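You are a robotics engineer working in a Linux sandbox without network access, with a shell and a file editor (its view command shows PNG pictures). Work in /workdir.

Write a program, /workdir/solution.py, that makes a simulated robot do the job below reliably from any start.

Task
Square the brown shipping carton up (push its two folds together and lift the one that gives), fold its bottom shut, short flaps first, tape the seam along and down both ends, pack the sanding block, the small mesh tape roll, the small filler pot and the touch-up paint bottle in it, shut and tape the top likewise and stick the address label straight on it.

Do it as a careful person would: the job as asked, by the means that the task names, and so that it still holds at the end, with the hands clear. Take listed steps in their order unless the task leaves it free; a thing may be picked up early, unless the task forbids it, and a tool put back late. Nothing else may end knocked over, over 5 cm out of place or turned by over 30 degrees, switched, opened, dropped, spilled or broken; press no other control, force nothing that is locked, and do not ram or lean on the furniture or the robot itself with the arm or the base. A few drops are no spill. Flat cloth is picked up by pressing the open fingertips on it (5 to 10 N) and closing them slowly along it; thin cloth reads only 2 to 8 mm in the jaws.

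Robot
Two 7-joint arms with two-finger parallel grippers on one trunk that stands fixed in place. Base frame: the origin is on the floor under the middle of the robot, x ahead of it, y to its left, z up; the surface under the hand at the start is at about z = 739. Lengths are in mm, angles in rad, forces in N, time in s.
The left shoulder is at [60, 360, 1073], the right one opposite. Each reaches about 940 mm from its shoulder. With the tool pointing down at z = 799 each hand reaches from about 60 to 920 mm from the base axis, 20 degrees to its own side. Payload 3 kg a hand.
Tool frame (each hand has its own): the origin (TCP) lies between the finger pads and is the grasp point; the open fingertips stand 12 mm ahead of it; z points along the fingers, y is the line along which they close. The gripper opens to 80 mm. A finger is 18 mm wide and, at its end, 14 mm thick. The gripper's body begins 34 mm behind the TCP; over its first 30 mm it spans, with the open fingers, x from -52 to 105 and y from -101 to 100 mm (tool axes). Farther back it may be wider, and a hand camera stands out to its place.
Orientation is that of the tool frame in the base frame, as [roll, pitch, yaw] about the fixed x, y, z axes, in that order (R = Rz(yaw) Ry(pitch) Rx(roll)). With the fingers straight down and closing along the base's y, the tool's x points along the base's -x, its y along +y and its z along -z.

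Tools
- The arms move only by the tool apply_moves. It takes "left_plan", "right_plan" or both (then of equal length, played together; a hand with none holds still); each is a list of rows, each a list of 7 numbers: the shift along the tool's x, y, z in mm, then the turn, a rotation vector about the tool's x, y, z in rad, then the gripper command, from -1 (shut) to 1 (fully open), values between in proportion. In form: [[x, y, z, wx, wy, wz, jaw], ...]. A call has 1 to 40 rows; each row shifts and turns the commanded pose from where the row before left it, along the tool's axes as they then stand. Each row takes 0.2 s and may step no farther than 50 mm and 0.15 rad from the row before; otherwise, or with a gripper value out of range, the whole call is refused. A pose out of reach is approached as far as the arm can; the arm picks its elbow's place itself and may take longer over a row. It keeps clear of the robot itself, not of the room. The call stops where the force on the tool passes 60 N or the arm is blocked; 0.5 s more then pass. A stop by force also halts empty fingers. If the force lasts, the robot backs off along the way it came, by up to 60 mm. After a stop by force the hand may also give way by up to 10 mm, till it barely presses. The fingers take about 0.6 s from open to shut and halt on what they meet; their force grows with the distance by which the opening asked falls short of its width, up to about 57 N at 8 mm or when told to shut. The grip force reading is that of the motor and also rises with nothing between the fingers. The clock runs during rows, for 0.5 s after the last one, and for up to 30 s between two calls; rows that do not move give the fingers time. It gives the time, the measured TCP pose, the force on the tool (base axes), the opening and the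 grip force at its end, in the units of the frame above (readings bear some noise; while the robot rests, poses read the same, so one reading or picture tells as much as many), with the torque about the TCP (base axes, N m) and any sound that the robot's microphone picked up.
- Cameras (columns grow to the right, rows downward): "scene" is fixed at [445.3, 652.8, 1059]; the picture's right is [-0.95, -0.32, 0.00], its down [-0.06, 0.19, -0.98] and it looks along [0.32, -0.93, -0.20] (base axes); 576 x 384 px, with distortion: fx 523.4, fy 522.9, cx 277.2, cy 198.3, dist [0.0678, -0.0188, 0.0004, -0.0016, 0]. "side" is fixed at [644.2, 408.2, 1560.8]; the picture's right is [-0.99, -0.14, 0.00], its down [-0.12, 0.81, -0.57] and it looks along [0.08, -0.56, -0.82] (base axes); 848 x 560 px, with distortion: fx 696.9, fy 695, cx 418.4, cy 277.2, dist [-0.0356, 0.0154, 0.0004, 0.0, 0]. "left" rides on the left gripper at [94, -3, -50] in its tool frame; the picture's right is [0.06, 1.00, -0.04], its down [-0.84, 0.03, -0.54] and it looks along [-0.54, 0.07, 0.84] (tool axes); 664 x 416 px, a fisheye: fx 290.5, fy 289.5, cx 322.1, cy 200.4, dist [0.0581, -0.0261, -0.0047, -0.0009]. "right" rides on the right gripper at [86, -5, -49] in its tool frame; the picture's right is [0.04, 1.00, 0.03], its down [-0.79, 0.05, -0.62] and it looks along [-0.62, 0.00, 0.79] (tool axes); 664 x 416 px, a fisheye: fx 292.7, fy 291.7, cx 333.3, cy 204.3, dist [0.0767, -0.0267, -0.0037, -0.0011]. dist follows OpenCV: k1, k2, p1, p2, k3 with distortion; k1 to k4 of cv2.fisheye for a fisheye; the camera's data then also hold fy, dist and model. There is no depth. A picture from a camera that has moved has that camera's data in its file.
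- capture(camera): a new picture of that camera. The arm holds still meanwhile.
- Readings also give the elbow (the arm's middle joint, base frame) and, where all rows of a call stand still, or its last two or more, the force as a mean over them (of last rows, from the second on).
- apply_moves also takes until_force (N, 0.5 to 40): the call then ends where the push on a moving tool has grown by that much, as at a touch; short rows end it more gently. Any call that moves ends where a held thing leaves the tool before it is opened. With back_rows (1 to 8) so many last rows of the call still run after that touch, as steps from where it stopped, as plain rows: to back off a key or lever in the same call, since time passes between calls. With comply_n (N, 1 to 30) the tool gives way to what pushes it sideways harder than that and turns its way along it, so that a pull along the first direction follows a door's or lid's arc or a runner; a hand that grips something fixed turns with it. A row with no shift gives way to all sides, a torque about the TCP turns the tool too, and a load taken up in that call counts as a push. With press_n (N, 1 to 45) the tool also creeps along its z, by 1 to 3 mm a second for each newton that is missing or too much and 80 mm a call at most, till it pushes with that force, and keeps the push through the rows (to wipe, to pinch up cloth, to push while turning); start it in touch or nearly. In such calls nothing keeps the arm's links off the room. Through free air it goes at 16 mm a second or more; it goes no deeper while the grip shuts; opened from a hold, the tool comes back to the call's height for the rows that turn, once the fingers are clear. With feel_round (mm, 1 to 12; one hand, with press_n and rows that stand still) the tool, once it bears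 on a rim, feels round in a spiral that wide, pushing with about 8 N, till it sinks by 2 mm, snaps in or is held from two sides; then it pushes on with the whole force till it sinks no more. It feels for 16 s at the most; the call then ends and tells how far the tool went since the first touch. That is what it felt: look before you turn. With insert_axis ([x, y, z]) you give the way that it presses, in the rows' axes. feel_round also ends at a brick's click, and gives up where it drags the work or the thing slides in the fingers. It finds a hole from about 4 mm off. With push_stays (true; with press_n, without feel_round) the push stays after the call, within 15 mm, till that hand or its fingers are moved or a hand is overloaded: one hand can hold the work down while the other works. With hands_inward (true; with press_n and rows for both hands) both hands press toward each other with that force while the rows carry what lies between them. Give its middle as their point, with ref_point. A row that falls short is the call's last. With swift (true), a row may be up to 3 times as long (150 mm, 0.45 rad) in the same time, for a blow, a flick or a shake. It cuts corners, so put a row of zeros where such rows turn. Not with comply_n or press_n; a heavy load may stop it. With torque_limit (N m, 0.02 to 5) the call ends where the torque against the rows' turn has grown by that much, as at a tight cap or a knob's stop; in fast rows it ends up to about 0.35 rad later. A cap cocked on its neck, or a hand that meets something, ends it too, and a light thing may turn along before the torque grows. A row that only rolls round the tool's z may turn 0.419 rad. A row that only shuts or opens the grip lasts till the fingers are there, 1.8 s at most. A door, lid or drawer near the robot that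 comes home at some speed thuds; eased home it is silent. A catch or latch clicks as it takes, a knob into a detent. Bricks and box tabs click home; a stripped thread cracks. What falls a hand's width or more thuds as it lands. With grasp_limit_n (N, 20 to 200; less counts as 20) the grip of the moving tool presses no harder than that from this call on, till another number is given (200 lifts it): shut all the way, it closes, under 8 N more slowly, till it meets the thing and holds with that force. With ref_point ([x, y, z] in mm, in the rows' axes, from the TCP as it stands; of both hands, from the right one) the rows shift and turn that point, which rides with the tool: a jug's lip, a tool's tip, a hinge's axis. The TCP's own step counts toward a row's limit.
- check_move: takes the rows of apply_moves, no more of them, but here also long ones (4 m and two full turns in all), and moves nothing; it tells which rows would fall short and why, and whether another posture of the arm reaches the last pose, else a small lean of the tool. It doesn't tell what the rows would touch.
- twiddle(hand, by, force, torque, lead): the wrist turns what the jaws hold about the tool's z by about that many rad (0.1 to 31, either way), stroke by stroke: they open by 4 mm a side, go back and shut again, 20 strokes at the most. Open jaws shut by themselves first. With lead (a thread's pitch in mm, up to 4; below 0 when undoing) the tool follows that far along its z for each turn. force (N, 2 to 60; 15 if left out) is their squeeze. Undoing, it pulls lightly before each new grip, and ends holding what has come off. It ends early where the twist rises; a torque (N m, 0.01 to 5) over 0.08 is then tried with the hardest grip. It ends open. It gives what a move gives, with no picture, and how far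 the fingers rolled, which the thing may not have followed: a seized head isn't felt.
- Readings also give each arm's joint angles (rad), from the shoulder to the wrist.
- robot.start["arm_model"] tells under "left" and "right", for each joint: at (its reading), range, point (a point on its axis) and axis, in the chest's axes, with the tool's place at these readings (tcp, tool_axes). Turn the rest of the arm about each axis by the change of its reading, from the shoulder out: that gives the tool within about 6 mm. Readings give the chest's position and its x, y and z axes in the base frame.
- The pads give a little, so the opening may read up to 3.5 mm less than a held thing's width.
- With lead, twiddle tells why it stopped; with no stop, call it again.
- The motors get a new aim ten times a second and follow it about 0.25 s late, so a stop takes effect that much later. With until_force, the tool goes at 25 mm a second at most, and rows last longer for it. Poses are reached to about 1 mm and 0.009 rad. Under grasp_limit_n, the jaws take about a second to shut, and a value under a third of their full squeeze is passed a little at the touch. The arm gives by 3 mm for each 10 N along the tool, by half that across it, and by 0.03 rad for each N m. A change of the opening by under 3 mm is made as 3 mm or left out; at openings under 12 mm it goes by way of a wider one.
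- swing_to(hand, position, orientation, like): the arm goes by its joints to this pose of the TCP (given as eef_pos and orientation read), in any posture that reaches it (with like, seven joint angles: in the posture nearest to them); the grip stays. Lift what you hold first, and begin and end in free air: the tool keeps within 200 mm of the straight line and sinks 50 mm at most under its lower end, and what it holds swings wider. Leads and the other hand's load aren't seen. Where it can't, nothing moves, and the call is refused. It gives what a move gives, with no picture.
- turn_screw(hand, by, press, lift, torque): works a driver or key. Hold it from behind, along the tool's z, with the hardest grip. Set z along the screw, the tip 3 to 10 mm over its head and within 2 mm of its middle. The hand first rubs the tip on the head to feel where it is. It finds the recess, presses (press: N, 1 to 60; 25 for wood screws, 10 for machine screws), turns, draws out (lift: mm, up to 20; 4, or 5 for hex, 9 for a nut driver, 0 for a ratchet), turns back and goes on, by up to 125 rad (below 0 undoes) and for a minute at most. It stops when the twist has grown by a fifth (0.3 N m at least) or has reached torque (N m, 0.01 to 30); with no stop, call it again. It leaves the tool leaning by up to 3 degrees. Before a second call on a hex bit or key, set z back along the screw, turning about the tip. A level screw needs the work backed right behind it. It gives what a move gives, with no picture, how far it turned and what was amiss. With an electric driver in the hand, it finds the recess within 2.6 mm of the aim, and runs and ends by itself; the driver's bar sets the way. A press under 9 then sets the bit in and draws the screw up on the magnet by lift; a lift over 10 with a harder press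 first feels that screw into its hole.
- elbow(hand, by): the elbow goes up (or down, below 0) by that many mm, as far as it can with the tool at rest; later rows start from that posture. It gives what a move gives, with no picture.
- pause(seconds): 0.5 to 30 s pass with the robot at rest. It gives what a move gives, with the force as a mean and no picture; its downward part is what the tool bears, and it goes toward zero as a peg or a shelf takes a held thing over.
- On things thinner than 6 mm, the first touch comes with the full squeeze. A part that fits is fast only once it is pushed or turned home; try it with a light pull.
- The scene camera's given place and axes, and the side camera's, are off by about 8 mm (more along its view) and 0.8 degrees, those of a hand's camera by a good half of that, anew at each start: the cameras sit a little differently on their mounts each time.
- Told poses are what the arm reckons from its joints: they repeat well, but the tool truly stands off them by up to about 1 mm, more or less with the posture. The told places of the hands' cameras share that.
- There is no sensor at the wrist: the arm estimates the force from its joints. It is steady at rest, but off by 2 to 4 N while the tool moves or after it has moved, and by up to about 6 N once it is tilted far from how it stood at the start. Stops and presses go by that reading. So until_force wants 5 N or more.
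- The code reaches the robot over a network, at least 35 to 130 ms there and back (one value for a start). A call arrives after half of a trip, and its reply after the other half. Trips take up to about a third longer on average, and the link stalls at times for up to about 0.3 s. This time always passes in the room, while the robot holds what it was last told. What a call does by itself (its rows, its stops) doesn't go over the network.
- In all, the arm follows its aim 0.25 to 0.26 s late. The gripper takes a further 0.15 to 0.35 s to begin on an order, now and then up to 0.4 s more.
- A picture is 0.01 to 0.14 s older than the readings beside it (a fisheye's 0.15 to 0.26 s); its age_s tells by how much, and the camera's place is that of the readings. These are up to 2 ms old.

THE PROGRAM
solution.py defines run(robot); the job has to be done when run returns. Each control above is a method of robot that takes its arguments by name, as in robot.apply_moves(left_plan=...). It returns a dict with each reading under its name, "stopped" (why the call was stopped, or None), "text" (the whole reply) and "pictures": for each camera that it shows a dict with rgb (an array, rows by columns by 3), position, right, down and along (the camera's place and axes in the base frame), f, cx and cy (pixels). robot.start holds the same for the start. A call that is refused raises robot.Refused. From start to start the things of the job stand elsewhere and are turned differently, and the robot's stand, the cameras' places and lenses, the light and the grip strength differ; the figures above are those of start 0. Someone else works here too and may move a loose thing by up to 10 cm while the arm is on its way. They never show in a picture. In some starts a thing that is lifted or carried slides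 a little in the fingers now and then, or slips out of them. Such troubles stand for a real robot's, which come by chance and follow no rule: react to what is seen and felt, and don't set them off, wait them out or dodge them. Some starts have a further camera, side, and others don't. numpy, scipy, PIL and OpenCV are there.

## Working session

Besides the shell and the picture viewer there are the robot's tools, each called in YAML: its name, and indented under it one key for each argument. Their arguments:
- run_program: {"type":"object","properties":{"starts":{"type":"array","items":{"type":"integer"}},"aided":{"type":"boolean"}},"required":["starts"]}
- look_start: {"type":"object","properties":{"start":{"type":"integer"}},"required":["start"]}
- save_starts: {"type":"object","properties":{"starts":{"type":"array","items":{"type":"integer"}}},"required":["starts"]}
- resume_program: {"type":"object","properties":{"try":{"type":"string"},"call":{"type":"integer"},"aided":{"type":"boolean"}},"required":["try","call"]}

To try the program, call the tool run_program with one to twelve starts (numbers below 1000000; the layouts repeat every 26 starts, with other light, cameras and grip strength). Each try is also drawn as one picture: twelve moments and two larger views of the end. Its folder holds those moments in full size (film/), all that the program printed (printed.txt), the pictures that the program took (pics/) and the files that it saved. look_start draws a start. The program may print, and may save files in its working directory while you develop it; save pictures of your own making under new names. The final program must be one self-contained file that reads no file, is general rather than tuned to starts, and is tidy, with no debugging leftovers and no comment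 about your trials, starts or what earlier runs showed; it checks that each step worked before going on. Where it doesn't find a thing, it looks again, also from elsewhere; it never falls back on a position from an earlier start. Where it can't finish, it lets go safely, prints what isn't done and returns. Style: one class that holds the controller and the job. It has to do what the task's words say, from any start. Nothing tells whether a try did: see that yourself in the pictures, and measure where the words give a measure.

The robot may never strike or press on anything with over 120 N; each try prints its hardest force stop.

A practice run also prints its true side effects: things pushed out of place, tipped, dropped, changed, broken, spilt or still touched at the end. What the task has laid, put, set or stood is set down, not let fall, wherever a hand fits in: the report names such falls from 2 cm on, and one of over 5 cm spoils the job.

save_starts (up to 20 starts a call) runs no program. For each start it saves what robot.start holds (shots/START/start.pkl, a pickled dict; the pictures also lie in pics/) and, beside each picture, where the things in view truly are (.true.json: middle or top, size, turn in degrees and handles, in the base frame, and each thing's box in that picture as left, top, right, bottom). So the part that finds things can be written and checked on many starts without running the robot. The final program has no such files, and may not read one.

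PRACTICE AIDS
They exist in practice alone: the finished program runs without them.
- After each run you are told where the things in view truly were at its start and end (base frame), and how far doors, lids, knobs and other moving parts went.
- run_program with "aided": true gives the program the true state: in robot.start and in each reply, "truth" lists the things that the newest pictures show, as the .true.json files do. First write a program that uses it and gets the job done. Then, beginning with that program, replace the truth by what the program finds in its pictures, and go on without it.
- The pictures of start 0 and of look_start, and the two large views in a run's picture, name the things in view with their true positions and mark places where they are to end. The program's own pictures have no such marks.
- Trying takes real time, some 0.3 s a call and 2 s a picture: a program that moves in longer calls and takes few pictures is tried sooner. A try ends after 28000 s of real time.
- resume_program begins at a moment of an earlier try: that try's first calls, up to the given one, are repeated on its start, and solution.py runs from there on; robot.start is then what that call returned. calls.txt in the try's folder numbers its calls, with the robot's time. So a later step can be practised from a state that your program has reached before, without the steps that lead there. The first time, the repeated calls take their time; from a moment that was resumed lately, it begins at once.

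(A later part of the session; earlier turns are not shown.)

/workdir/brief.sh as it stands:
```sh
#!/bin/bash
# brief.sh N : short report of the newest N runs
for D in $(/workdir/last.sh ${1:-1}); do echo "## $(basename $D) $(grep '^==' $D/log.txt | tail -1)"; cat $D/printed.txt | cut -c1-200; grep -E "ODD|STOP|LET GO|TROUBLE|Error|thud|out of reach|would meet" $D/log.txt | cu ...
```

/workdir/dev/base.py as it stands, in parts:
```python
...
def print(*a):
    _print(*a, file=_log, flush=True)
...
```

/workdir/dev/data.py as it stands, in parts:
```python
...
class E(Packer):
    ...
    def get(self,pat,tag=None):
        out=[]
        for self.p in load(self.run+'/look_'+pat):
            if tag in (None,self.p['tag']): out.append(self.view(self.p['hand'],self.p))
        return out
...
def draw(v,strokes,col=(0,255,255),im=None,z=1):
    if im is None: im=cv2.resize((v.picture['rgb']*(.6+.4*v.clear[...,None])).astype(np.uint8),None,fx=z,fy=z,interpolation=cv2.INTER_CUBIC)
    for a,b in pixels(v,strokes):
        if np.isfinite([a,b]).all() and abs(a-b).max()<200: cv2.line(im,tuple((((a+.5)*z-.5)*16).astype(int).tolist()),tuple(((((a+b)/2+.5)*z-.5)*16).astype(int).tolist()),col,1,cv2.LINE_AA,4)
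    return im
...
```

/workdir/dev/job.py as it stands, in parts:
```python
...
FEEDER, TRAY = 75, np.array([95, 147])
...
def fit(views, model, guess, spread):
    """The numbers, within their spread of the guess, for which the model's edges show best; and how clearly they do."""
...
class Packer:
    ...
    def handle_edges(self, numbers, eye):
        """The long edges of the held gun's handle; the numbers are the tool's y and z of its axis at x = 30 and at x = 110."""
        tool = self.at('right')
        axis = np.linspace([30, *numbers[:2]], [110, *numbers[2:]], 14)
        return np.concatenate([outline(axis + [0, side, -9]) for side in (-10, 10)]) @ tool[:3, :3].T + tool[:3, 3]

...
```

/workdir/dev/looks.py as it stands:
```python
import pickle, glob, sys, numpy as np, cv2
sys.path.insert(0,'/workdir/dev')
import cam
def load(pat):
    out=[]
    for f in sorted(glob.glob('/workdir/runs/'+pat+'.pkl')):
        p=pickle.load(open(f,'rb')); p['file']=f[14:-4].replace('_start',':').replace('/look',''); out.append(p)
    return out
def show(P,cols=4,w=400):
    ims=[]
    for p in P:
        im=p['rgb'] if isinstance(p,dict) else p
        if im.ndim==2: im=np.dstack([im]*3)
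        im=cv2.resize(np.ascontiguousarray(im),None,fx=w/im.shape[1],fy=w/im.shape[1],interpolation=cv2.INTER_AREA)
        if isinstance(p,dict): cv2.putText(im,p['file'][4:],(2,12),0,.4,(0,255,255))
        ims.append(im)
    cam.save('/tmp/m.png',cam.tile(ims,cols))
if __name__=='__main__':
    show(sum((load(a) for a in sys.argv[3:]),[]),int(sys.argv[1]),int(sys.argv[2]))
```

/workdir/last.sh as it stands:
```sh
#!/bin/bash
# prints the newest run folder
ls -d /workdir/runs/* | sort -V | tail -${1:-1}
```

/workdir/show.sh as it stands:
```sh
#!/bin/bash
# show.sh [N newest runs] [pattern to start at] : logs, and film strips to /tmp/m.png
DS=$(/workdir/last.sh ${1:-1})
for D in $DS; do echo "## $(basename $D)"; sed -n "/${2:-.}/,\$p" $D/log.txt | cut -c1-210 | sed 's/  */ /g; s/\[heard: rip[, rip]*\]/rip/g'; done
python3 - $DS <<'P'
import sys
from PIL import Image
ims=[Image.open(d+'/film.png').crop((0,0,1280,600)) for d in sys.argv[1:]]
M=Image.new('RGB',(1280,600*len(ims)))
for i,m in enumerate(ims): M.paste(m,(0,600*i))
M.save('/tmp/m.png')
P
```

run_program:
  starts: [53,54,57,59,61,62]
  aided: true

```text
start 53: the program ran to its end; ended at 636 s after 546 calls; force stops 0; side effects: none; picture: runs/073_start53/film.png
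truly, at the start (base frame, mm): brown shipping carton middle [629.0, -192.0, 736.0], turned -102.0 degrees; sanding block middle [679.0, 27.0, 753.0], turned 90.0 degrees; brown shipping carton inside top [586.0, -183.0, 822.0], turned -102.0 degrees; small mesh tape roll middle [676.0, 120.0, 764.0], turned 81.0 degrees; small filler pot middle [846.0, 81.0, 768.0], turned 75.0 degrees; touch-up paint bottle middle [813.0, 13.0, 774.0], turned -70.0 degrees; address label middle [820.0, -469.0, 809.0], turned -102.0 degrees; brown shipping carton back wall middle [594.0, -359.0, 745.0], turned to 178.0 degrees (shut 90.0, open 0.0); brown shipping carton back bottom flap middle [503.0, -339.0, 745.0], turned to 0.0 degrees (shut 90.0, open 0.0); brown shipping carton right wall middle [587.0, -393.0, 739.0], turned to 2.0 degrees (shut 90.0, open 0.0); brown shipping carton right bottom flap middle [499.0, -374.0, 739.0], turned to -0.0 degrees (shut 90.0, open 0.0); brown shipping carton back top flap middle [686.0, -378.0, 745.0], turned to 0.0 degrees (shut 90.0, open 0.0); brown shipping carton front bottom flap middle [538.0, -173.0, 736.0], turned to 0.0 degrees (shut 90.0, open 0.0); brown shipping carton right top flap middle [675.0, -411.0, 739.0], turned to -0.0 degrees (shut 90.0, open 0.0); brown shipping carton left wall middle [637.0, -158.0, 743.0], turned to 2.0 degrees (shut 90.0, open 0.0); brown shipping carton left bottom flap middle [549.0, -139.0, 743.0], turned to 0.0 degrees (shut 90.0, open 0.0)
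truly, at the end (base frame, mm): brown shipping carton middle [625.0, -89.0, 786.0], turned -11.0 degrees; sanding block middle [615.0, -139.0, 809.0], turned 169.0 degrees; brown shipping carton inside top [608.0, -174.0, 742.0], turned -11.0 degrees; small mesh tape roll middle [549.0, -194.0, 765.0], turned 36.0 degrees; small filler pot middle [616.0, -146.0, 765.0], turned -155.0 degrees; touch-up paint bottle middle [628.0, -210.0, 773.0], turned -109.0 degrees; address label middle [605.0, -219.0, 839.0], turned -101.0 degrees; brown shipping carton back top flap middle [606.0, -218.0, 837.0], turned to 90.2 degrees (shut 90.0, open 0.0); brown shipping carton left top flap middle [535.0, -158.0, 833.0], turned to 90.0 degrees (shut 90.0, open 0.0); brown shipping carton front top flap middle [617.0, -131.0, 837.0], turned to 90.2 degrees (shut 90.0, open 0.0); brown shipping carton right top flap middle [688.0, -191.0, 833.0], turned to 90.0 degrees (shut 90.0, open 0.0); brown shipping carton back wall middle [598.0, -260.0, 786.0], turned to 92.1 degrees (shut 90.0, open 0.0); brown shipping carton left wall middle [492.0, -151.0, 786.0], turned to 87.9 degrees (shut 90.0, open 0.0); brown shipping carton left bottom flap middle [535.0, -158.0, 739.0], turned to 89.7 degrees (shut 90.0, open 0.0); brown shipping carton back bottom flap middle [606.0, -218.0, 736.0], turned to 90.0 degrees (shut 90.0, open 0.0); brown shipping carton right wall middle [731.0, -198.0, 786.0], turned to 87.9 degrees (shut 90.0, open 0.0)
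truly, parts that move: brown shipping carton back wall turns from 90 (shut) to 0 (open) degrees: 178 at the start, 89.2 to 178 on the way, 92.1 at the end; brown shipping carton back bottom flap turns from 90 (shut) to 0 (open) degrees: 0 at the start, 0 to 90.3 on the way, 90 at the end; brown shipping carton right wall turns from 90 (shut) to 0 (open) degrees: 2 at the start, 2 to 90.8 on the way, 87.9 at the end; brown shipping carton right bottom flap turns from 90 (shut) to 0 (open) degrees: -0 at the start, -0 to 92.4 on the way, 89.7 at the end; brown shipping carton back top flap turns from 90 (shut) to 0 (open) degrees: 0 at the start, 0 to 90.3 on the way, 90.2 at the end; brown shipping carton front bottom flap turns from 90 (shut) to 0 (open) degrees: 0 at the start, -4.1 to 90.3 on the way, 90 at the end; brown shipping carton right top flap turns from 90 (shut) to 0 (open) degrees: -0 at the start, -0 to 91.5 on the way, 90 at the end; brown shipping carton left wall turns from 90 (shut) to 0 (open) degrees: 2 at the start, 2 to 90.8 on the way, 87.9 at the end
The label sits 2 mm from the middle of the flap, turned by 0.8 degrees.

start 54: the program ran to its end; ended at 689 s after 542 calls; force stops 0; side effects: none; picture: runs/073_start54/film.png
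truly, at the start (base frame, mm): brown shipping carton middle [666.0, -182.0, 732.0], turned -79.0 degrees; sanding block middle [699.0, 124.0, 749.0], turned -88.0 degrees; brown shipping carton inside top [622.0, -190.0, 819.0], turned -79.0 degrees; small mesh tape roll middle [834.0, 180.0, 761.0], turned -145.0 degrees; small filler pot middle [705.0, 226.0, 762.0], turned -14.0 degrees; touch-up paint bottle middle [836.0, 87.0, 768.0], turned 152.0 degrees; address label middle [892.0, -353.0, 806.0], turned -107.0 degrees; brown shipping carton back bottom flap middle [605.0, -366.0, 742.0], turned to 0.0 degrees (shut 90.0, open 0.0); brown shipping carton front bottom flap middle [574.0, -199.0, 732.0], turned to 0.0 degrees (shut 90.0, open 0.0); brown shipping carton left bottom flap middle [571.0, -164.0, 739.0], turned to 0.0 degrees (shut 90.0, open 0.0); brown shipping carton right bottom flap middle [616.0, -400.0, 735.0], turned to -0.0 degrees (shut 90.0, open 0.0); brown shipping carton back wall middle [698.0, -349.0, 742.0], turned to 178.0 degrees (shut 90.0, open 0.0); brown shipping carton left wall middle [659.0, -147.0, 739.0], turned to 2.0 degrees (shut 90.0, open 0.0); brown shipping carton right wall middle [704.0, -383.0, 735.0], turned to 2.0 degrees (shut 90.0, open 0.0); touch-up goods board middle [754.0, 159.0, 736.0], turned -100.0 degrees; brown shipping carton back top flap middle [790.0, -331.0, 742.0], turned to 0.0 degrees (shut 90.0, open 0.0)
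truly, at the end (base frame, mm): brown shipping carton middle [664.0, -44.0, 783.0], turned -12.0 degrees; sanding block middle [650.0, -95.0, 803.0], turned -11.0 degrees; brown shipping carton inside top [645.0, -129.0, 738.0], turned -12.0 degrees; small mesh tape roll middle [588.0, -149.0, 762.0], turned 172.0 degrees; small filler pot middle [653.0, -95.0, 760.0], turned 125.0 degrees; touch-up paint bottle middle [664.0, -167.0, 768.0], turned 101.0 degrees; address label middle [639.0, -172.0, 835.0], turned -102.0 degrees; brown shipping carton back top flap middle [642.0, -173.0, 833.0], turned to 90.2 degrees (shut 90.0, open 0.0); brown shipping carton left top flap middle [572.0, -112.0, 830.0], turned to 90.0 degrees (shut 90.0, open 0.0); brown shipping carton front top flap middle [654.0, -87.0, 833.0], turned to 90.2 degrees (shut 90.0, open 0.0); brown shipping carton back wall middle [633.0, -215.0, 783.0], turned to 92.3 degrees (shut 90.0, open 0.0); brown shipping carton left wall middle [529.0, -104.0, 783.0], turned to 87.7 degrees (shut 90.0, open 0.0); brown shipping carton left bottom flap middle [572.0, -112.0, 736.0], turned to 89.7 degrees (shut 90.0, open 0.0); brown shipping carton back bottom flap middle [642.0, -173.0, 732.0], turned to 90.0 degrees (shut 90.0, open 0.0); brown shipping carton front bottom flap middle [654.0, -87.0, 732.0], turned to 90.0 degrees (shut 90.0, open 0.0); brown shipping carton right wall middle [767.0, -156.0, 783.0], turned to 87.7 degrees (shut 90.0, open 0.0)
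truly, parts that move: brown shipping carton back bottom flap turns from 90 (shut) to 0 (open) degrees: 0 at the start, -0.1 to 90.3 on the way, 90 at the end; brown shipping carton front bottom flap turns from 90 (shut) to 0 (open) degrees: 0 at the start, -4 to 90.3 on the way, 90 at the end; brown shipping carton left bottom flap turns from 90 (shut) to 0 (open) degrees: 0 at the start, 0 to 96.8 on the way, 89.7 at the end; brown shipping carton right bottom flap turns from 90 (shut) to 0 (open) degrees: -0 at the start, -0 to 92.8 on the way, 89.7 at the end; brown shipping carton back wall turns from 90 (shut) to 0 (open) degrees: 178 at the start, 89.5 to 178 on the way, 92.3 at the end; brown shipping carton left wall turns from 90 (shut) to 0 (open) degrees: 2 at the start, 2 to 90.5 on the way, 87.7 at the end; brown shipping carton right wall turns from 90 (shut) to 0 (open) degrees: 2 at the start, 2 to 90.5 on the way, 87.7 at the end; brown shipping carton back top flap turns from 90 (shut) to 0 (open) degrees: 0 at the start, -0.1 to 90.3 on the way, 90.2 at the end
The label sits 4 mm from the middle of the flap, turned by 0.1 degrees.

start 57: the program ran to its end; ended at 668 s after 546 calls; force stops 0; side effects: none; picture: runs/073_start57/film.png
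truly, at the start (base frame, mm): brown shipping carton middle [705.0, -73.0, 735.0], turned -106.0 degrees; sanding block middle [775.0, 178.0, 751.0], turned 25.0 degrees; brown shipping carton inside top [662.0, -61.0, 822.0], turned -106.0 degrees; small mesh tape roll middle [689.0, 154.0, 762.0], turned 74.0 degrees; small filler pot middle [708.0, 302.0, 765.0], turned 78.0 degrees; touch-up paint bottle middle [796.0, 314.0, 769.0], turned 76.0 degrees; address label middle [890.0, -291.0, 808.0], turned -89.0 degrees; brown shipping carton back bottom flap middle [567.0, -210.0, 745.0], turned to 0.0 degrees (shut 90.0, open 0.0); brown shipping carton back wall middle [657.0, -236.0, 745.0], turned to 178.0 degrees (shut 90.0, open 0.0); brown shipping carton right bottom flap middle [561.0, -245.0, 738.0], turned to -0.0 degrees (shut 90.0, open 0.0); brown shipping carton right wall middle [647.0, -270.0, 738.0], turned to 2.0 degrees (shut 90.0, open 0.0); brown shipping carton front bottom flap middle [615.0, -47.0, 735.0], turned to 0.0 degrees (shut 90.0, open 0.0); brown shipping carton back top flap middle [747.0, -263.0, 745.0], turned to 0.0 degrees (shut 90.0, open 0.0); brown shipping carton left bottom flap middle [629.0, -14.0, 742.0], turned to 0.0 degrees (shut 90.0, open 0.0); brown shipping carton right top flap middle [734.0, -295.0, 738.0], turned to -0.0 degrees (shut 90.0, open 0.0); brown shipping carton left wall middle [715.0, -40.0, 742.0], turned to 2.0 degrees (shut 90.0, open 0.0)
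truly, at the end (base frame, mm): brown shipping carton middle [659.0, -39.0, 786.0], turned -11.0 degrees; sanding block middle [650.0, -89.0, 805.0], turned 169.0 degrees; brown shipping carton inside top [642.0, -124.0, 741.0], turned -11.0 degrees; small mesh tape roll middle [583.0, -145.0, 763.0], turned 35.0 degrees; small filler pot middle [651.0, -93.0, 763.0], turned -142.0 degrees; touch-up paint bottle middle [665.0, -156.0, 770.0], turned 37.0 degrees; address label middle [638.0, -165.0, 838.0], turned -102.0 degrees; brown shipping carton back top flap middle [640.0, -168.0, 836.0], turned to 90.2 degrees (shut 90.0, open 0.0); brown shipping carton left top flap middle [569.0, -108.0, 832.0], turned to 90.0 degrees (shut 90.0, open 0.0); brown shipping carton front top flap middle [651.0, -81.0, 836.0], turned to 90.2 degrees (shut 90.0, open 0.0); brown shipping carton back wall middle [632.0, -210.0, 786.0], turned to 92.3 degrees (shut 90.0, open 0.0); brown shipping carton left wall middle [526.0, -101.0, 786.0], turned to 87.7 degrees (shut 90.0, open 0.0); brown shipping carton left bottom flap middle [569.0, -108.0, 739.0], turned to 89.7 degrees (shut 90.0, open 0.0); brown shipping carton back bottom flap middle [640.0, -168.0, 735.0], turned to 90.0 degrees (shut 90.0, open 0.0); brown shipping carton right wall middle [765.0, -148.0, 786.0], turned to 87.7 degrees (shut 90.0, open 0.0); brown shipping carton front bottom flap middle [651.0, -81.0, 735.0], turned to 90.0 degrees (shut 90.0, open 0.0)
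truly, parts that move: brown shipping carton back bottom flap turns from 90 (shut) to 0 (open) degrees: 0 at the start, -0.1 to 90.3 on the way, 90 at the end; brown shipping carton back wall turns from 90 (shut) to 0 (open) degrees: 178 at the start, 90.4 to 178 on the way, 92.3 at the end; brown shipping carton right bottom flap turns from 90 (shut) to 0 (open) degrees: -0 at the start, -0 to 92.2 on the way, 89.7 at the end; brown shipping carton right wall turns from 90 (shut) to 0 (open) degrees: 2 at the start, 2 to 89.6 on the way, 87.7 at the end; brown shipping carton front bottom flap turns from 90 (shut) to 0 (open) degrees: 0 at the start, -9 to 90.3 on the way, 90 at the end; brown shipping carton back top flap turns from 90 (shut) to 0 (open) degrees: 0 at the start, 0 to 90.3 on the way, 90.2 at the end; brown shipping carton left bottom flap turns from 90 (shut) to 0 (open) degrees: 0 at the start, 0 to 96.6 on the way, 89.7 at the end; brown shipping carton right top flap turns from 90 (shut) to 0 (open) degrees: -0 at the start, -0 to 91.2 on the way, 90 at the end
The label sits 6 mm from the middle of the flap, turned by 1.3 degrees.

start 59: the program ran to its end; ended at 676 s after 547 calls; force stops 0; side effects: none; picture: runs/073_start59/film.png
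truly, at the start (base frame, mm): brown shipping carton middle [716.0, -37.0, 740.0], turned -80.0 degrees; sanding block middle [647.0, 234.0, 759.0], turned 127.0 degrees; brown shipping carton inside top [672.0, -44.0, 827.0], turned -80.0 degrees; small mesh tape roll middle [752.0, 323.0, 768.0], turned -20.0 degrees; small filler pot middle [765.0, 240.0, 773.0], turned 167.0 degrees; touch-up paint bottle middle [612.0, 323.0, 774.0], turned 98.0 degrees; address label middle [955.0, -223.0, 814.0], turned -77.0 degrees; brown shipping carton back bottom flap middle [652.0, -220.0, 750.0], turned to 0.0 degrees (shut 90.0, open 0.0); brown shipping carton right bottom flap middle [662.0, -254.0, 743.0], turned to -0.0 degrees (shut 90.0, open 0.0); brown shipping carton back wall middle [745.0, -204.0, 750.0], turned to 178.0 degrees (shut 90.0, open 0.0); brown shipping carton front bottom flap middle [623.0, -53.0, 740.0], turned to 0.0 degrees (shut 90.0, open 0.0); brown shipping carton right wall middle [751.0, -239.0, 743.0], turned to 2.0 degrees (shut 90.0, open 0.0); brown shipping carton left bottom flap middle [621.0, -17.0, 747.0], turned to 0.0 degrees (shut 90.0, open 0.0); touch-up goods board middle [690.0, 279.0, 745.0], turned -84.0 degrees; brown shipping carton left wall middle [710.0, -2.0, 747.0], turned to 2.0 degrees (shut 90.0, open 0.0); brown shipping carton back top flap middle [837.0, -188.0, 750.0], turned to 0.0 degrees (shut 90.0, open 0.0)
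truly, at the end (base frame, mm): brown shipping carton middle [660.0, -33.0, 791.0], turned -11.0 degrees; sanding block middle [650.0, -85.0, 813.0], turned -13.0 degrees; brown shipping carton inside top [643.0, -118.0, 747.0], turned -11.0 degrees; small mesh tape roll middle [583.0, -140.0, 768.0], turned -59.0 degrees; small filler pot middle [652.0, -82.0, 770.0], turned -54.0 degrees; touch-up paint bottle middle [664.0, -152.0, 774.0], turned 58.0 degrees; address label middle [633.0, -161.0, 844.0], turned -102.0 degrees; brown shipping carton back top flap middle [639.0, -162.0, 842.0], turned to 90.2 degrees (shut 90.0, open 0.0); brown shipping carton left top flap middle [568.0, -102.0, 838.0], turned to 90.0 degrees (shut 90.0, open 0.0); brown shipping carton front top flap middle [652.0, -76.0, 842.0], turned to 90.2 degrees (shut 90.0, open 0.0); brown shipping carton back wall middle [630.0, -204.0, 791.0], turned to 91.4 degrees (shut 90.0, open 0.0); brown shipping carton left wall middle [526.0, -95.0, 791.0], turned to 88.6 degrees (shut 90.0, open 0.0); brown shipping carton left bottom flap middle [568.0, -102.0, 744.0], turned to 89.7 degrees (shut 90.0, open 0.0); brown shipping carton back bottom flap middle [639.0, -162.0, 740.0], turned to 90.0 degrees (shut 90.0, open 0.0); brown shipping carton front bottom flap middle [652.0, -76.0, 740.0], turned to 90.0 degrees (shut 90.0, open 0.0); brown shipping carton right wall middle [765.0, -143.0, 791.0], turned to 88.6 degrees (shut 90.0, open 0.0)
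truly, parts that move: brown shipping carton back bottom flap turns from 90 (shut) to 0 (open) degrees: 0 at the start, -0.2 to 90.3 on the way, 90 at the end; brown shipping carton right bottom flap turns from 90 (shut) to 0 (open) degrees: -0 at the start, -0 to 92.4 on the way, 89.7 at the end; brown shipping carton back wall turns from 90 (shut) to 0 (open) degrees: 178 at the start, 89.3 to 178 on the way, 91.4 at the end; brown shipping carton front bottom flap turns from 90 (shut) to 0 (open) degrees: 0 at the start, -3.9 to 90.3 on the way, 90 at the end; brown shipping carton right wall turns from 90 (shut) to 0 (open) degrees: 2 at the start, 2 to 90.7 on the way, 88.6 at the end; brown shipping carton left bottom flap turns from 90 (shut) to 0 (open) degrees: 0 at the start, 0 to 96.6 on the way, 89.7 at the end; brown shipping carton left wall turns from 90 (shut) to 0 (open) degrees: 2 at the start, 2 to 90.7 on the way, 88.6 at the end; brown shipping carton back top flap turns from 90 (shut) to 0 (open) degrees: 0 at the start, 0 to 90.3 on the way, 90.2 at the end
The label sits 7 mm from the middle of the flap, turned by 0.2 degrees.

start 61: the program ran to its end; ended at 792 s after 732 calls; force stops 0; side effects: none; picture: runs/073_start61/film.png
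truly, at the start (base frame, mm): brown shipping carton middle [683.0, -114.0, 733.0], turned -114.0 degrees; sanding block middle [761.0, 168.0, 750.0], turned 162.0 degrees; brown shipping carton inside top [642.0, -96.0, 820.0], turned -114.0 degrees; small mesh tape roll middle [798.0, 283.0, 761.0], turned -73.0 degrees; small filler pot middle [718.0, 332.0, 763.0], turned -121.0 degrees; touch-up paint bottle middle [697.0, 201.0, 769.0], turned -43.0 degrees; address label middle [868.0, -306.0, 806.0], turned -107.0 degrees; touch-up goods board middle [742.0, 225.0, 737.0], turned -17.0 degrees; brown shipping carton back bottom flap middle [529.0, -232.0, 743.0], turned to 0.0 degrees (shut 90.0, open 0.0); brown shipping carton right bottom flap middle [518.0, -266.0, 736.0], turned to -0.0 degrees (shut 90.0, open 0.0); brown shipping carton back wall middle [615.0, -269.0, 743.0], turned to 178.0 degrees (shut 90.0, open 0.0); brown shipping carton front bottom flap middle [597.0, -76.0, 733.0], turned to 0.0 degrees (shut 90.0, open 0.0); brown shipping carton left bottom flap middle [615.0, -46.0, 740.0], turned to 0.0 degrees (shut 90.0, open 0.0); brown shipping carton right wall middle [600.0, -302.0, 736.0], turned to 2.0 degrees (shut 90.0, open 0.0); brown shipping carton left wall middle [697.0, -82.0, 740.0], turned to 2.0 degrees (shut 90.0, open 0.0); brown shipping carton back top flap middle [701.0, -307.0, 743.0], turned to 0.0 degrees (shut 90.0, open 0.0)
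truly, at the end (base frame, mm): brown shipping carton middle [653.0, -13.0, 783.0], turned -13.0 degrees; sanding block middle [640.0, -61.0, 800.0], turned -15.0 degrees; brown shipping carton inside top [634.0, -98.0, 739.0], turned -13.0 degrees; small mesh tape roll middle [571.0, -121.0, 763.0], turned -117.0 degrees; small filler pot middle [642.0, -70.0, 761.0], turned 18.0 degrees; touch-up paint bottle middle [655.0, -136.0, 769.0], turned -83.0 degrees; address label middle [629.0, -140.0, 836.0], turned -103.0 degrees; brown shipping carton back top flap middle [630.0, -142.0, 834.0], turned to 90.2 degrees (shut 90.0, open 0.0); brown shipping carton left top flap middle [560.0, -80.0, 830.0], turned to 90.0 degrees (shut 90.0, open 0.0); brown shipping carton front top flap middle [643.0, -55.0, 834.0], turned to 90.2 degrees (shut 90.0, open 0.0); brown shipping carton right top flap middle [713.0, -118.0, 830.0], turned to 90.0 degrees (shut 90.0, open 0.0); brown shipping carton back wall middle [621.0, -184.0, 783.0], turned to 92.3 degrees (shut 90.0, open 0.0); brown shipping carton left wall middle [518.0, -72.0, 783.0], turned to 87.7 degrees (shut 90.0, open 0.0); brown shipping carton back bottom flap middle [630.0, -142.0, 733.0], turned to 90.0 degrees (shut 90.0, open 0.0); brown shipping carton left bottom flap middle [560.0, -80.0, 737.0], turned to 89.7 degrees (shut 90.0, open 0.0); brown shipping carton right wall middle [756.0, -126.0, 783.0], turned to 87.7 degrees (shut 90.0, open 0.0)
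truly, parts that move: brown shipping carton back bottom flap turns from 90 (shut) to 0 (open) degrees: 0 at the start, -0.1 to 90.3 on the way, 90 at the end; brown shipping carton right bottom flap turns from 90 (shut) to 0 (open) degrees: -0 at the start, -0 to 91.7 on the way, 89.7 at the end; brown shipping carton back wall turns from 90 (shut) to 0 (open) degrees: 178 at the start, 88.7 to 178 on the way, 92.3 at the end; brown shipping carton front bottom flap turns from 90 (shut) to 0 (open) degrees: 0 at the start, -3.9 to 90.3 on the way, 90 at the end; brown shipping carton left bottom flap turns from 90 (shut) to 0 (open) degrees: 0 at the start, 0 to 98.4 on the way, 89.7 at the end; brown shipping carton right wall turns from 90 (shut) to 0 (open) degrees: 2 at the start, 2 to 91.3 on the way, 87.7 at the end; brown shipping carton left wall turns from 90 (shut) to 0 (open) degrees: 2 at the start, 2 to 91.3 on the way, 87.7 at the end; brown shipping carton back top flap turns from 90 (shut) to 0 (open) degrees: 0 at the start, -1 to 90.3 on the way, 90.2 at the end
Trying again: the label is not where it was.
Trying again: the label is not where it was.
Trying again: the label is not where it was.
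Trying again: the label is not where it was.
The label sits 4 mm from the middle of the flap, turned by 0.6 degrees.

start 62: the program ran to its end; ended at 576 s after 506 calls; force stops 0; side effects: none; picture: runs/073_start62/film.png
truly, at the start (base frame, mm): brown shipping carton middle [698.0, -13.0, 739.0], turned -99.0 degrees; sanding block middle [876.0, 197.0, 756.0], turned -180.0 degrees; brown shipping carton inside top [654.0, -6.0, 826.0], turned -99.0 degrees; small mesh tape roll middle [777.0, 316.0, 768.0], turned 161.0 degrees; small filler pot middle [857.0, 317.0, 771.0], turned -115.0 degrees; touch-up paint bottle middle [772.0, 220.0, 775.0], turned -41.0 degrees; address label middle [937.0, -215.0, 813.0], turned -90.0 degrees; brown shipping carton back bottom flap middle [577.0, -165.0, 749.0], turned to 0.0 degrees (shut 90.0, open 0.0); brown shipping carton right bottom flap middle [575.0, -201.0, 742.0], turned to -0.0 degrees (shut 90.0, open 0.0); brown shipping carton left bottom flap middle [615.0, 36.0, 746.0], turned to 0.0 degrees (shut 90.0, open 0.0); brown shipping carton back wall middle [670.0, -181.0, 749.0], turned to 178.0 degrees (shut 90.0, open 0.0); brown shipping carton right wall middle [664.0, -216.0, 742.0], turned to 2.0 degrees (shut 90.0, open 0.0); brown shipping carton front bottom flap middle [605.0, 2.0, 739.0], turned to 0.0 degrees (shut 90.0, open 0.0); touch-up goods board middle [821.0, 265.0, 743.0], turned 4.0 degrees; brown shipping carton left wall middle [704.0, 21.0, 746.0], turned to 2.0 degrees (shut 90.0, open 0.0); brown shipping carton back top flap middle [762.0, -196.0, 749.0], turned to 0.0 degrees (shut 90.0, open 0.0)
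truly, at the end (base frame, mm): brown shipping carton middle [662.0, -36.0, 790.0], turned -13.0 degrees; sanding block middle [650.0, -89.0, 812.0], turned -12.0 degrees; brown shipping carton inside top [642.0, -121.0, 745.0], turned -13.0 degrees; small mesh tape roll middle [580.0, -141.0, 769.0], turned 107.0 degrees; small filler pot middle [651.0, -89.0, 768.0], turned 23.0 degrees; touch-up paint bottle middle [662.0, -156.0, 775.0], turned -82.0 degrees; address label middle [937.0, -215.0, 813.0], turned -90.0 degrees; brown shipping carton back top flap middle [639.0, -165.0, 841.0], turned to 89.9 degrees (shut 90.0, open 0.0); brown shipping carton front top flap middle [652.0, -78.0, 840.0], turned to 90.0 degrees (shut 90.0, open 0.0); brown shipping carton right top flap middle [722.0, -141.0, 837.0], turned to 89.7 degrees (shut 90.0, open 0.0); brown shipping carton left top flap middle [569.0, -102.0, 837.0], turned to 89.7 degrees (shut 90.0, open 0.0); brown shipping carton back wall middle [629.0, -207.0, 790.0], turned to 92.3 degrees (shut 90.0, open 0.0); brown shipping carton right wall middle [764.0, -149.0, 790.0], turned to 87.7 degrees (shut 90.0, open 0.0); brown shipping carton left wall middle [527.0, -94.0, 790.0], turned to 87.7 degrees (shut 90.0, open 0.0); brown shipping carton back bottom flap middle [639.0, -165.0, 739.0], turned to 90.0 degrees (shut 90.0, open 0.0); brown shipping carton right bottom flap middle [722.0, -141.0, 743.0], turned to 89.7 degrees (shut 90.0, open 0.0)
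truly, parts that move: brown shipping carton back bottom flap turns from 90 (shut) to 0 (open) degrees: 0 at the start, 0 to 90.3 on the way, 90 at the end; brown shipping carton right bottom flap turns from 90 (shut) to 0 (open) degrees: -0 at the start, -0 to 91.2 on the way, 89.7 at the end; brown shipping carton left bottom flap turns from 90 (shut) to 0 (open) degrees: 0 at the start, 0 to 96.2 on the way, 89.8 at the end; brown shipping carton back wall turns from 90 (shut) to 0 (open) degrees: 178 at the start, 89.9 to 178 on the way, 92.3 at the end; brown shipping carton right wall turns from 90 (shut) to 0 (open) degrees: 2 at the start, 2 to 90.1 on the way, 87.7 at the end; brown shipping carton front bottom flap turns from 90 (shut) to 0 (open) degrees: 0 at the start, -3.7 to 90.3 on the way, 90 at the end; brown shipping carton left wall turns from 90 (shut) to 0 (open) degrees: 2 at the start, 2 to 90.1 on the way, 87.7 at the end; brown shipping carton back top flap turns from 90 (shut) to 0 (open) degrees: 0 at the start, -0.3 to 90 on the way, 89.9 at the end
Trying again: stopped in row 13 (right hand): the held thing left the tool; the commanded pose is now the measured one.
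Trying again: the tape gun was not found.
Trying again: the tape gun was not found.
Trying again: the tape gun was not found.
TROUBLE seal2 the tape gun was not found
```

```bash
cd /workdir && ./brief.sh 6 170; sed -n '/^== seal2/,$p' runs/073_start62/log.txt | cut -c1-200 | head -30; grep -h "tape:8[78][0-9] .*rip" runs/073*/log.txt | sed 's/|.*gun/gun/; s/pot.*t[0-9]*//; s/bottle.*t[0-9]*//' | grep -v ",-[67][0-9]," | cut -c1-110
```

```text
## 073_start53 == label t=574
The label sits 2 mm from the middle of the flap, turned by 0.8 degrees.
## 073_start54 == label t=616
The label sits 4 mm from the middle of the flap, turned by 0.1 degrees.
 ODD find tray [-20.9 2.9 -0.3] q0.60 s0.44
## 073_start57 == label t=599
The label sits 6 mm from the middle of the flap, turned by 1.3 degrees.
## 073_start59 == label t=610
The label sits 7 mm from the middle of the flap, turned by 0.2 degrees.
## 073_start61 == label t=602
Trying again: the label is not where it was.
Trying again: the label is not where it was.
Trying again: the label is not where it was.
Trying again: the label is not where it was.
The label sits 4 mm from the middle of the flap, turned by 0.6 degrees.
 ODD confirm label [-4.6 1.9 0.6] q0.73 
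LET GO the label is not where it was
 ODD confirm label [-3.9 -2.5 -0.4] q1.51 
 ODD confirm label [-5.4 1.8 0.6] q0.74 
LET GO the label is not where it was
 ODD confirm label [-3.4 -3. -0.1] q1.80 
 ODD confirm label [-4.5 1.7 0.7] q0.69 
LET GO the label is not where it was
 ODD confirm label [-4.1 -2.7 -0. ] q1.61 
 ODD confirm label [-5. 1.8 0.5] q0.75 
LET GO the label is not where it was
## 073_start62 == seal2 t=483
Trying again: stopped in row 13 (right hand): the held thing left the tool; the commanded pose is now the measured one.
Trying again: the tape gun was not found.
Trying again: the tape gun was not found.
Trying again: the tape gun was not found.
TROUBLE seal2 the tape gun was not found
458 STOP roll_on:848 L -2,2,1 R -2,4,1 | c=-1,-1,51 y0 th88 13 (right hand): the held thing left the tool; the commanded [heard: rip, snap]
LET GO stopped in row 13 (right hand): the held thing left the tool; the commanded pose is now the measured one
 ODD find tape gun [-141. -40. 51.2] q0.07 s0.02
LET GO the tape gun was not found
 ODD find tape gun [ -35.2 -525.2 -8.7] q0.18 s0.01
LET GO the tape gun was not found
 ODD find tape gun [-112.9 -38.8 55.5] q0.15 s0.01
LET GO the tape gun was not found
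 ODD find tape gun [-125.2 -52.4 48.5] q0.07 s0.01
TROUBLE the tape gun was not found
== seal2 t=483
416 fetch_gun:811 L -1,0,-2 R -2,-1,1 | c=-1,-1,51 y0 th88   
  see find tape gun [-0.9  1.7  1. ] q0.77 s0.27
420 fetch_gun:813 L -3,-3,-2 R -1,-1,1 | c=-1,-1,51 y0 th88   
  see confirm tape gun [-0.8  1.9  0.8] q0.72 
424 fetch_gun:815 L -2,-2,-2 R -1,1,-1 | c=-1,-1,51 y0 th88   
426 fetch_gun:816 L -2,-3,-1 R -2,0,0 | c=-1,-1,51 y0 th88   
428 fetch_gun:817 L -1,-3,-1 R -2,1,0 | c=-1,-1,51 y0 th88  gripr 22/67  
  see confirm tape gun's handle [ 0.9 -8.4  0.9 -8.1] q0.75 
432 fetch_gun:820 L -1,-2,-2 R -1,3,-3 | c=-1,-1,51 y0 th88 gun -40,17,22 roller 222,117,279  gripr 21/67  
434 shut:833 L -1,1,-2 R -1,3,-4 | c=-1,-1,51 y0 th88 gun -40,17,22 roller 222,117,279   
  see carton shut ('left',) c=-1,0,51 y0 th88 gun -4 q0.89
438 shut:835 L -2,-1,-3 R -1,3,-4 | c=-1,0,51 y0 th88 gun -40,17,22 roller 223,120,279   
440 shut:837 L -2,0,-2 R -1,2,-3 | c=-1,0,51 y0 th88 gun -40,17,22 roller 223,120,279   
442 shut:837 L 0,-1,-3 R -1,2,-3 | c=-1,0,51 y0 th88 t:89,89,55,53 gun -40,17,22 roller 223,120,279   
444 shut:837 L -3,0,0 R -1,2,-3 | c=-1,0,51 y0 th88 t:89,89,61,59 gun -40,17,22 roller 223,119,279   
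446 shut:837 L -2,0,4 R -1,2,-3 | c=-1,0,51 y0 th88 t:89,89,69,68 gun -40,17,22 roller 223,119,279   
448 shut:837 L -3,1,8 R -1,3,-4 | c=-1,0,51 y0 th88 t:90,90,90,90 gun -40,17,22 roller 223,119,279   
  see confirm tape gun's handle [ 2.7 -5.4  3.  -6.7] q0.60 
  see carton shut ('right',) c=-1,0,51 y0 th88 gun -4 q1.05
454 tape:861 L -3,1,8 R 0,3,-3 | c=-1,0,51 y0 th88 gun -40,17,22 roller 2,149,56   
456 roll_on:848 L -3,1,8 R -1,9,-4 | c=0,0,51 y0 th88 gun -40,17,22 roller 1,132,98    [heard: rip, rip, rip]
458 STOP roll_on:848 L -2,2,1 R -2,4,1 | c=-1,-1,51 y0 th88  13 (right hand): the held thing left the tool; the commanded  [heard: rip, snap]
LET GO stopped in row 13 (right hand): the held thing left the tool; the commanded pose is now the measured one
460 let_go:277 L -3,3,0 R -2,4,1 | c=-1,-1,51 y0 th88   
462 let_go:278 L -3,3,0 R -2,4,1 | c=-1,-1,51 y0 th88   
464 let_go:277 L -1,1,1 R -3,4,1 | c=-2,1,51 y0 th88 pot -35,-1,29 t0   
466 let_go:278 L -6,-7,-23 R 3,11,22 | c=-2,1,51 y0 th88   
468 fetch_gun:811 L -2,-1,-1 R -3,-1,1 | c=-2,1,51 y0 th88   
  ODD find tape gun [-141.   -40.    51.2] q0.07 s0.02
181 tape:872 L -1,7,16 R 0,-15,-4 gun -33,17,1 roller -2,-131,170    [heard: rip, rip]
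468 tape:872 L -1,3,16 R 0,-15,-4 gun -32,17,0 roller -1,-132,88     [heard: rip, rip]
472 tape:876 L -1,2,16 R -1,-5,-6 gun -33,16,0 roller -1,-127,61    [heard: snap, rip, snap, rip, snap]
179 tape:872 L -2,4,16 R 1,-8,-1 gun -30,17,0 roller -1,-130,172    [heard: rip, rip]
464 tape:872 L -1,5,13 R 1,-11,-1 gun -32,17,0 roller -4,-132,88     [heard: rip, rip]
183 tape:872 L 1,-1,19 R -3,-13,-3 gun -31,18,-1 roller -2,-133,171    [heard: rip, rip]
468 tape:872 L -1,-7,18 R -1,-18,-4 gun -34,17,0 roller -4,-135,85    [heard: rip, rip]
472 tape:876 L -2,-8,19 R -1,-9,-6 gun -34,16,0 roller -1,-133,59    [heard: snap, rip, snap, rip, snap]
182 tape:872 L 0,7,16 R 1,-10,-1 gun -32,17,-1 roller 0,-132,174    [heard: rip, rip]
470 tape:872 L 1,5,15 R 0,-11,0 gun -29,17,0 roller 0,-132,88     [heard: rip, rip]
213 tape:872 L 0,2,13 R -1,-10,-2 gun -36,17,0 roller 0,-132,172    [heard: rip, rip]
500 tape:872 L 0,3,12 R 0,-12,-2 gun -36,17,-1 roller -1,-132,89     [heard: rip, rip]
183 tape:872 L -3,6,10 R -2,-6,-1 gun -33,17,1 roller 0,-131,173    [heard: rip, rip]
```

View /workdir/runs/073_start62/film.png

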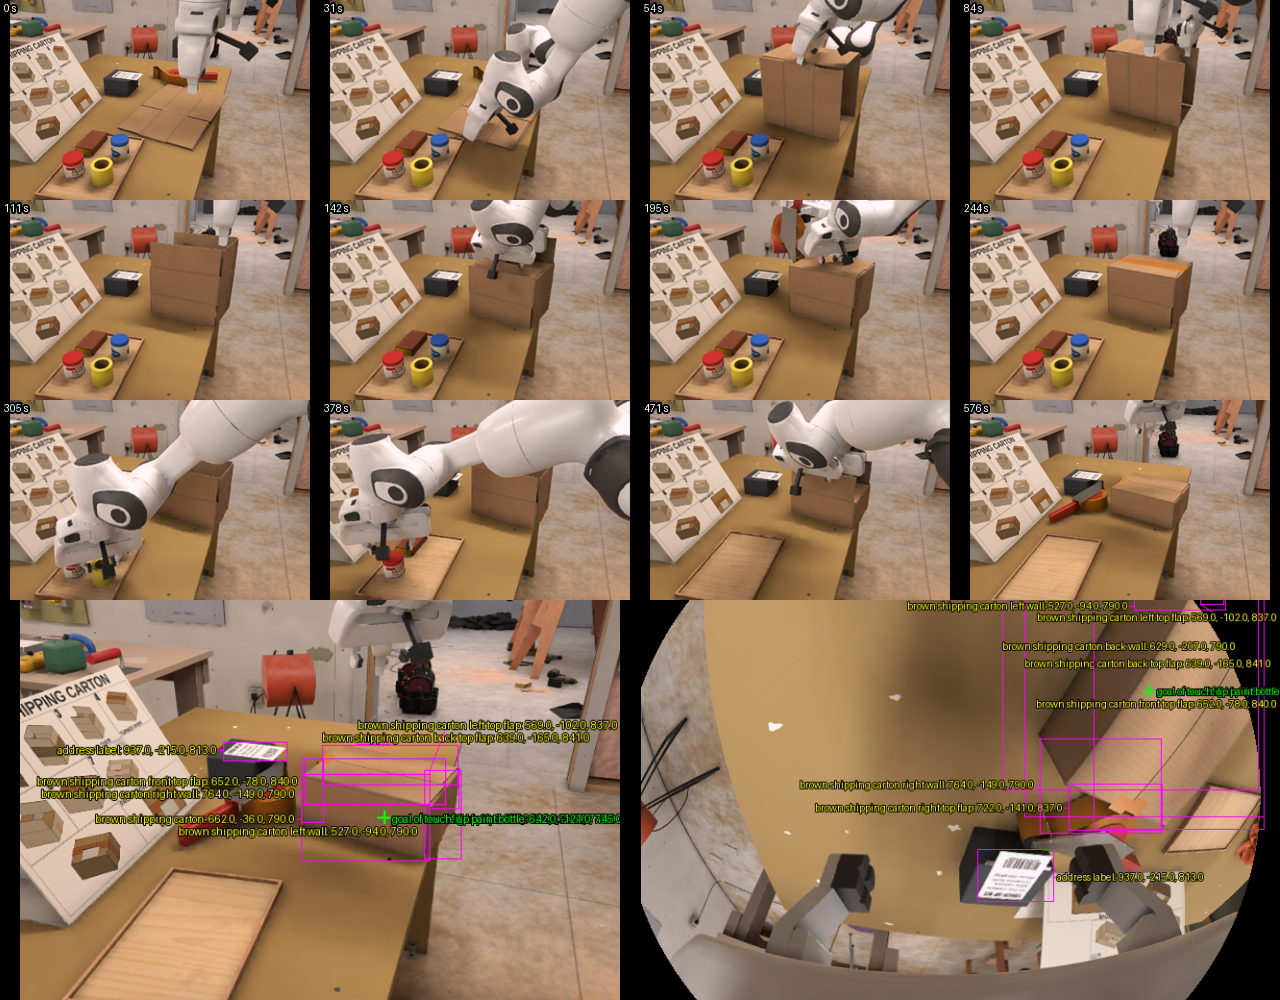

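```bash
cd /workdir/dev && cat > /tmp/b.py <<'E'
import sys; sys.path.insert(0,'/workdir/dev')
from data import *
e=E('073_start62'); ims=[]
for v in e.get('4[35]0*right*'):
    e.p=v.picture; n,q=fit([v],e.handle_edges,[0,-5,0,-5],[6,10,8,14]); g=v.picture['T']['red tape gun']; print(v.picture['file'],n,q,g)
    ims.append(draw(v,e.handle_edges(n,v.eye)))
e=E('073_start61')
V=e.get('*label_right*','take_label')
for v in V[2],V[6]:
    t=v.picture['T']['address label']; m=partial(e.label_edges,FEEDER); n,q=fit([v],m,[*t['centre'][:2],t['yaw']+90],[10,10,5]); print(v.picture['file'],n,q,t, e.table)
    ims.append(draw(v,m(n,v.eye)))
show(ims,2,664)
E
python3 /tmp/b.py; sed -n '/^== label/,$p' ../runs/073_start61/log.txt | grep "label \[" | head -20
```

```text
073:62_430_seal2_right [ 0.9 -8.4  0.9 -8.1] 0.748707832689312 {'name': 'red tape gun', 'centre': [721.0, -389.0, 766.0], 'size': [307.0, 125.0, 58.0], 'yaw': 14.0, 'tilt': 0, 'foot_top_z': [737.0, 795.0], 'handles': [[634.0, -428.0, 766.0]], 'n': 430}
073:62_450_seal2_right [ 2.7 -5.4  3.  -6.7] 0.5976810048000243 {'name': 'red tape gun', 'centre': [656.0, -332.0, 1149.0], 'size': [307.0, 125.0, 58.0], 'yaw': -24.0, 'tilt': 84, 'foot_top_z': [995.0, 1304.0], 'handles': [[583.0, -302.0, 1203.0]], 'n': 450}
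073:61_544_label_right [ 864.3 -308.5  -17.1] 1.5326856448696433 {'name': 'address label', 'centre': [868.0, -306.0, 806.0], 'size': [76.0, 114.0, 0.0], 'yaw': -107.0, 'tilt': 0, 'foot_top_z': [806.0, 807.0], 'n': 544} 731.3616846843513
073:61_588_label_right [ 865.7 -309.7  -16.7] 1.56606835627774 {'name': 'address label', 'centre': [868.0, -306.0, 806.0], 'size': [76.0, 114.0, 0.0], 'yaw': -107.0, 'tilt': 0, 'foot_top_z': [806.0, 807.0], 'n': 588} 731.3616846843513
  see find label [-2.6 -3.5 -0.5] q1.72 s0.43
  see confirm label [-3.6 -2.4 -0. ] q1.51 
  ODD confirm label [-4.6  1.9  0.6] q0.73 
  see find label [-2.6 -3.3 -0.1] q1.72 s0.40
  ODD confirm label [-3.9 -2.5 -0.4] q1.51 
  ODD confirm label [-5.4  1.8  0.6] q0.74 
  see find label [-2.  -3.9  0. ] q1.76 s0.39
  ODD confirm label [-3.4 -3.  -0.1] q1.80 
  ODD confirm label [-4.5  1.7  0.7] q0.69 
  see find label [-2.6 -3.3 -0.1] q1.68 s0.37
  ODD confirm label [-4.1 -2.7 -0. ] q1.61 
  ODD confirm label [-5.   1.8  0.5] q0.75 
  see find label [-2.2 -3.1 -0.5] q1.73 s0.40
  see confirm label [-3.  -2.6 -0.8] q1.63 
  see confirm label [ 3.1 -0.8  0.1] q1.01 
  see confirm label [-2.6 -2.4  0.3] q1.66 
```

```bash
cd /workdir/dev && sed -i 's/V\[2\],V\[6\]/V[3],V[-1]/' /tmp/b.py && python3 /tmp/b.py | tail -2 | cut -c1-80
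```

```text
073:61_562_label_right [ 864.7 -308.6  -17. ] 1.4327330137549135 {'name': 'addre
073:61_700_label_right [ 870.9 -306.7  -16.8] 1.0147468358028051 {'name': 'addre
```

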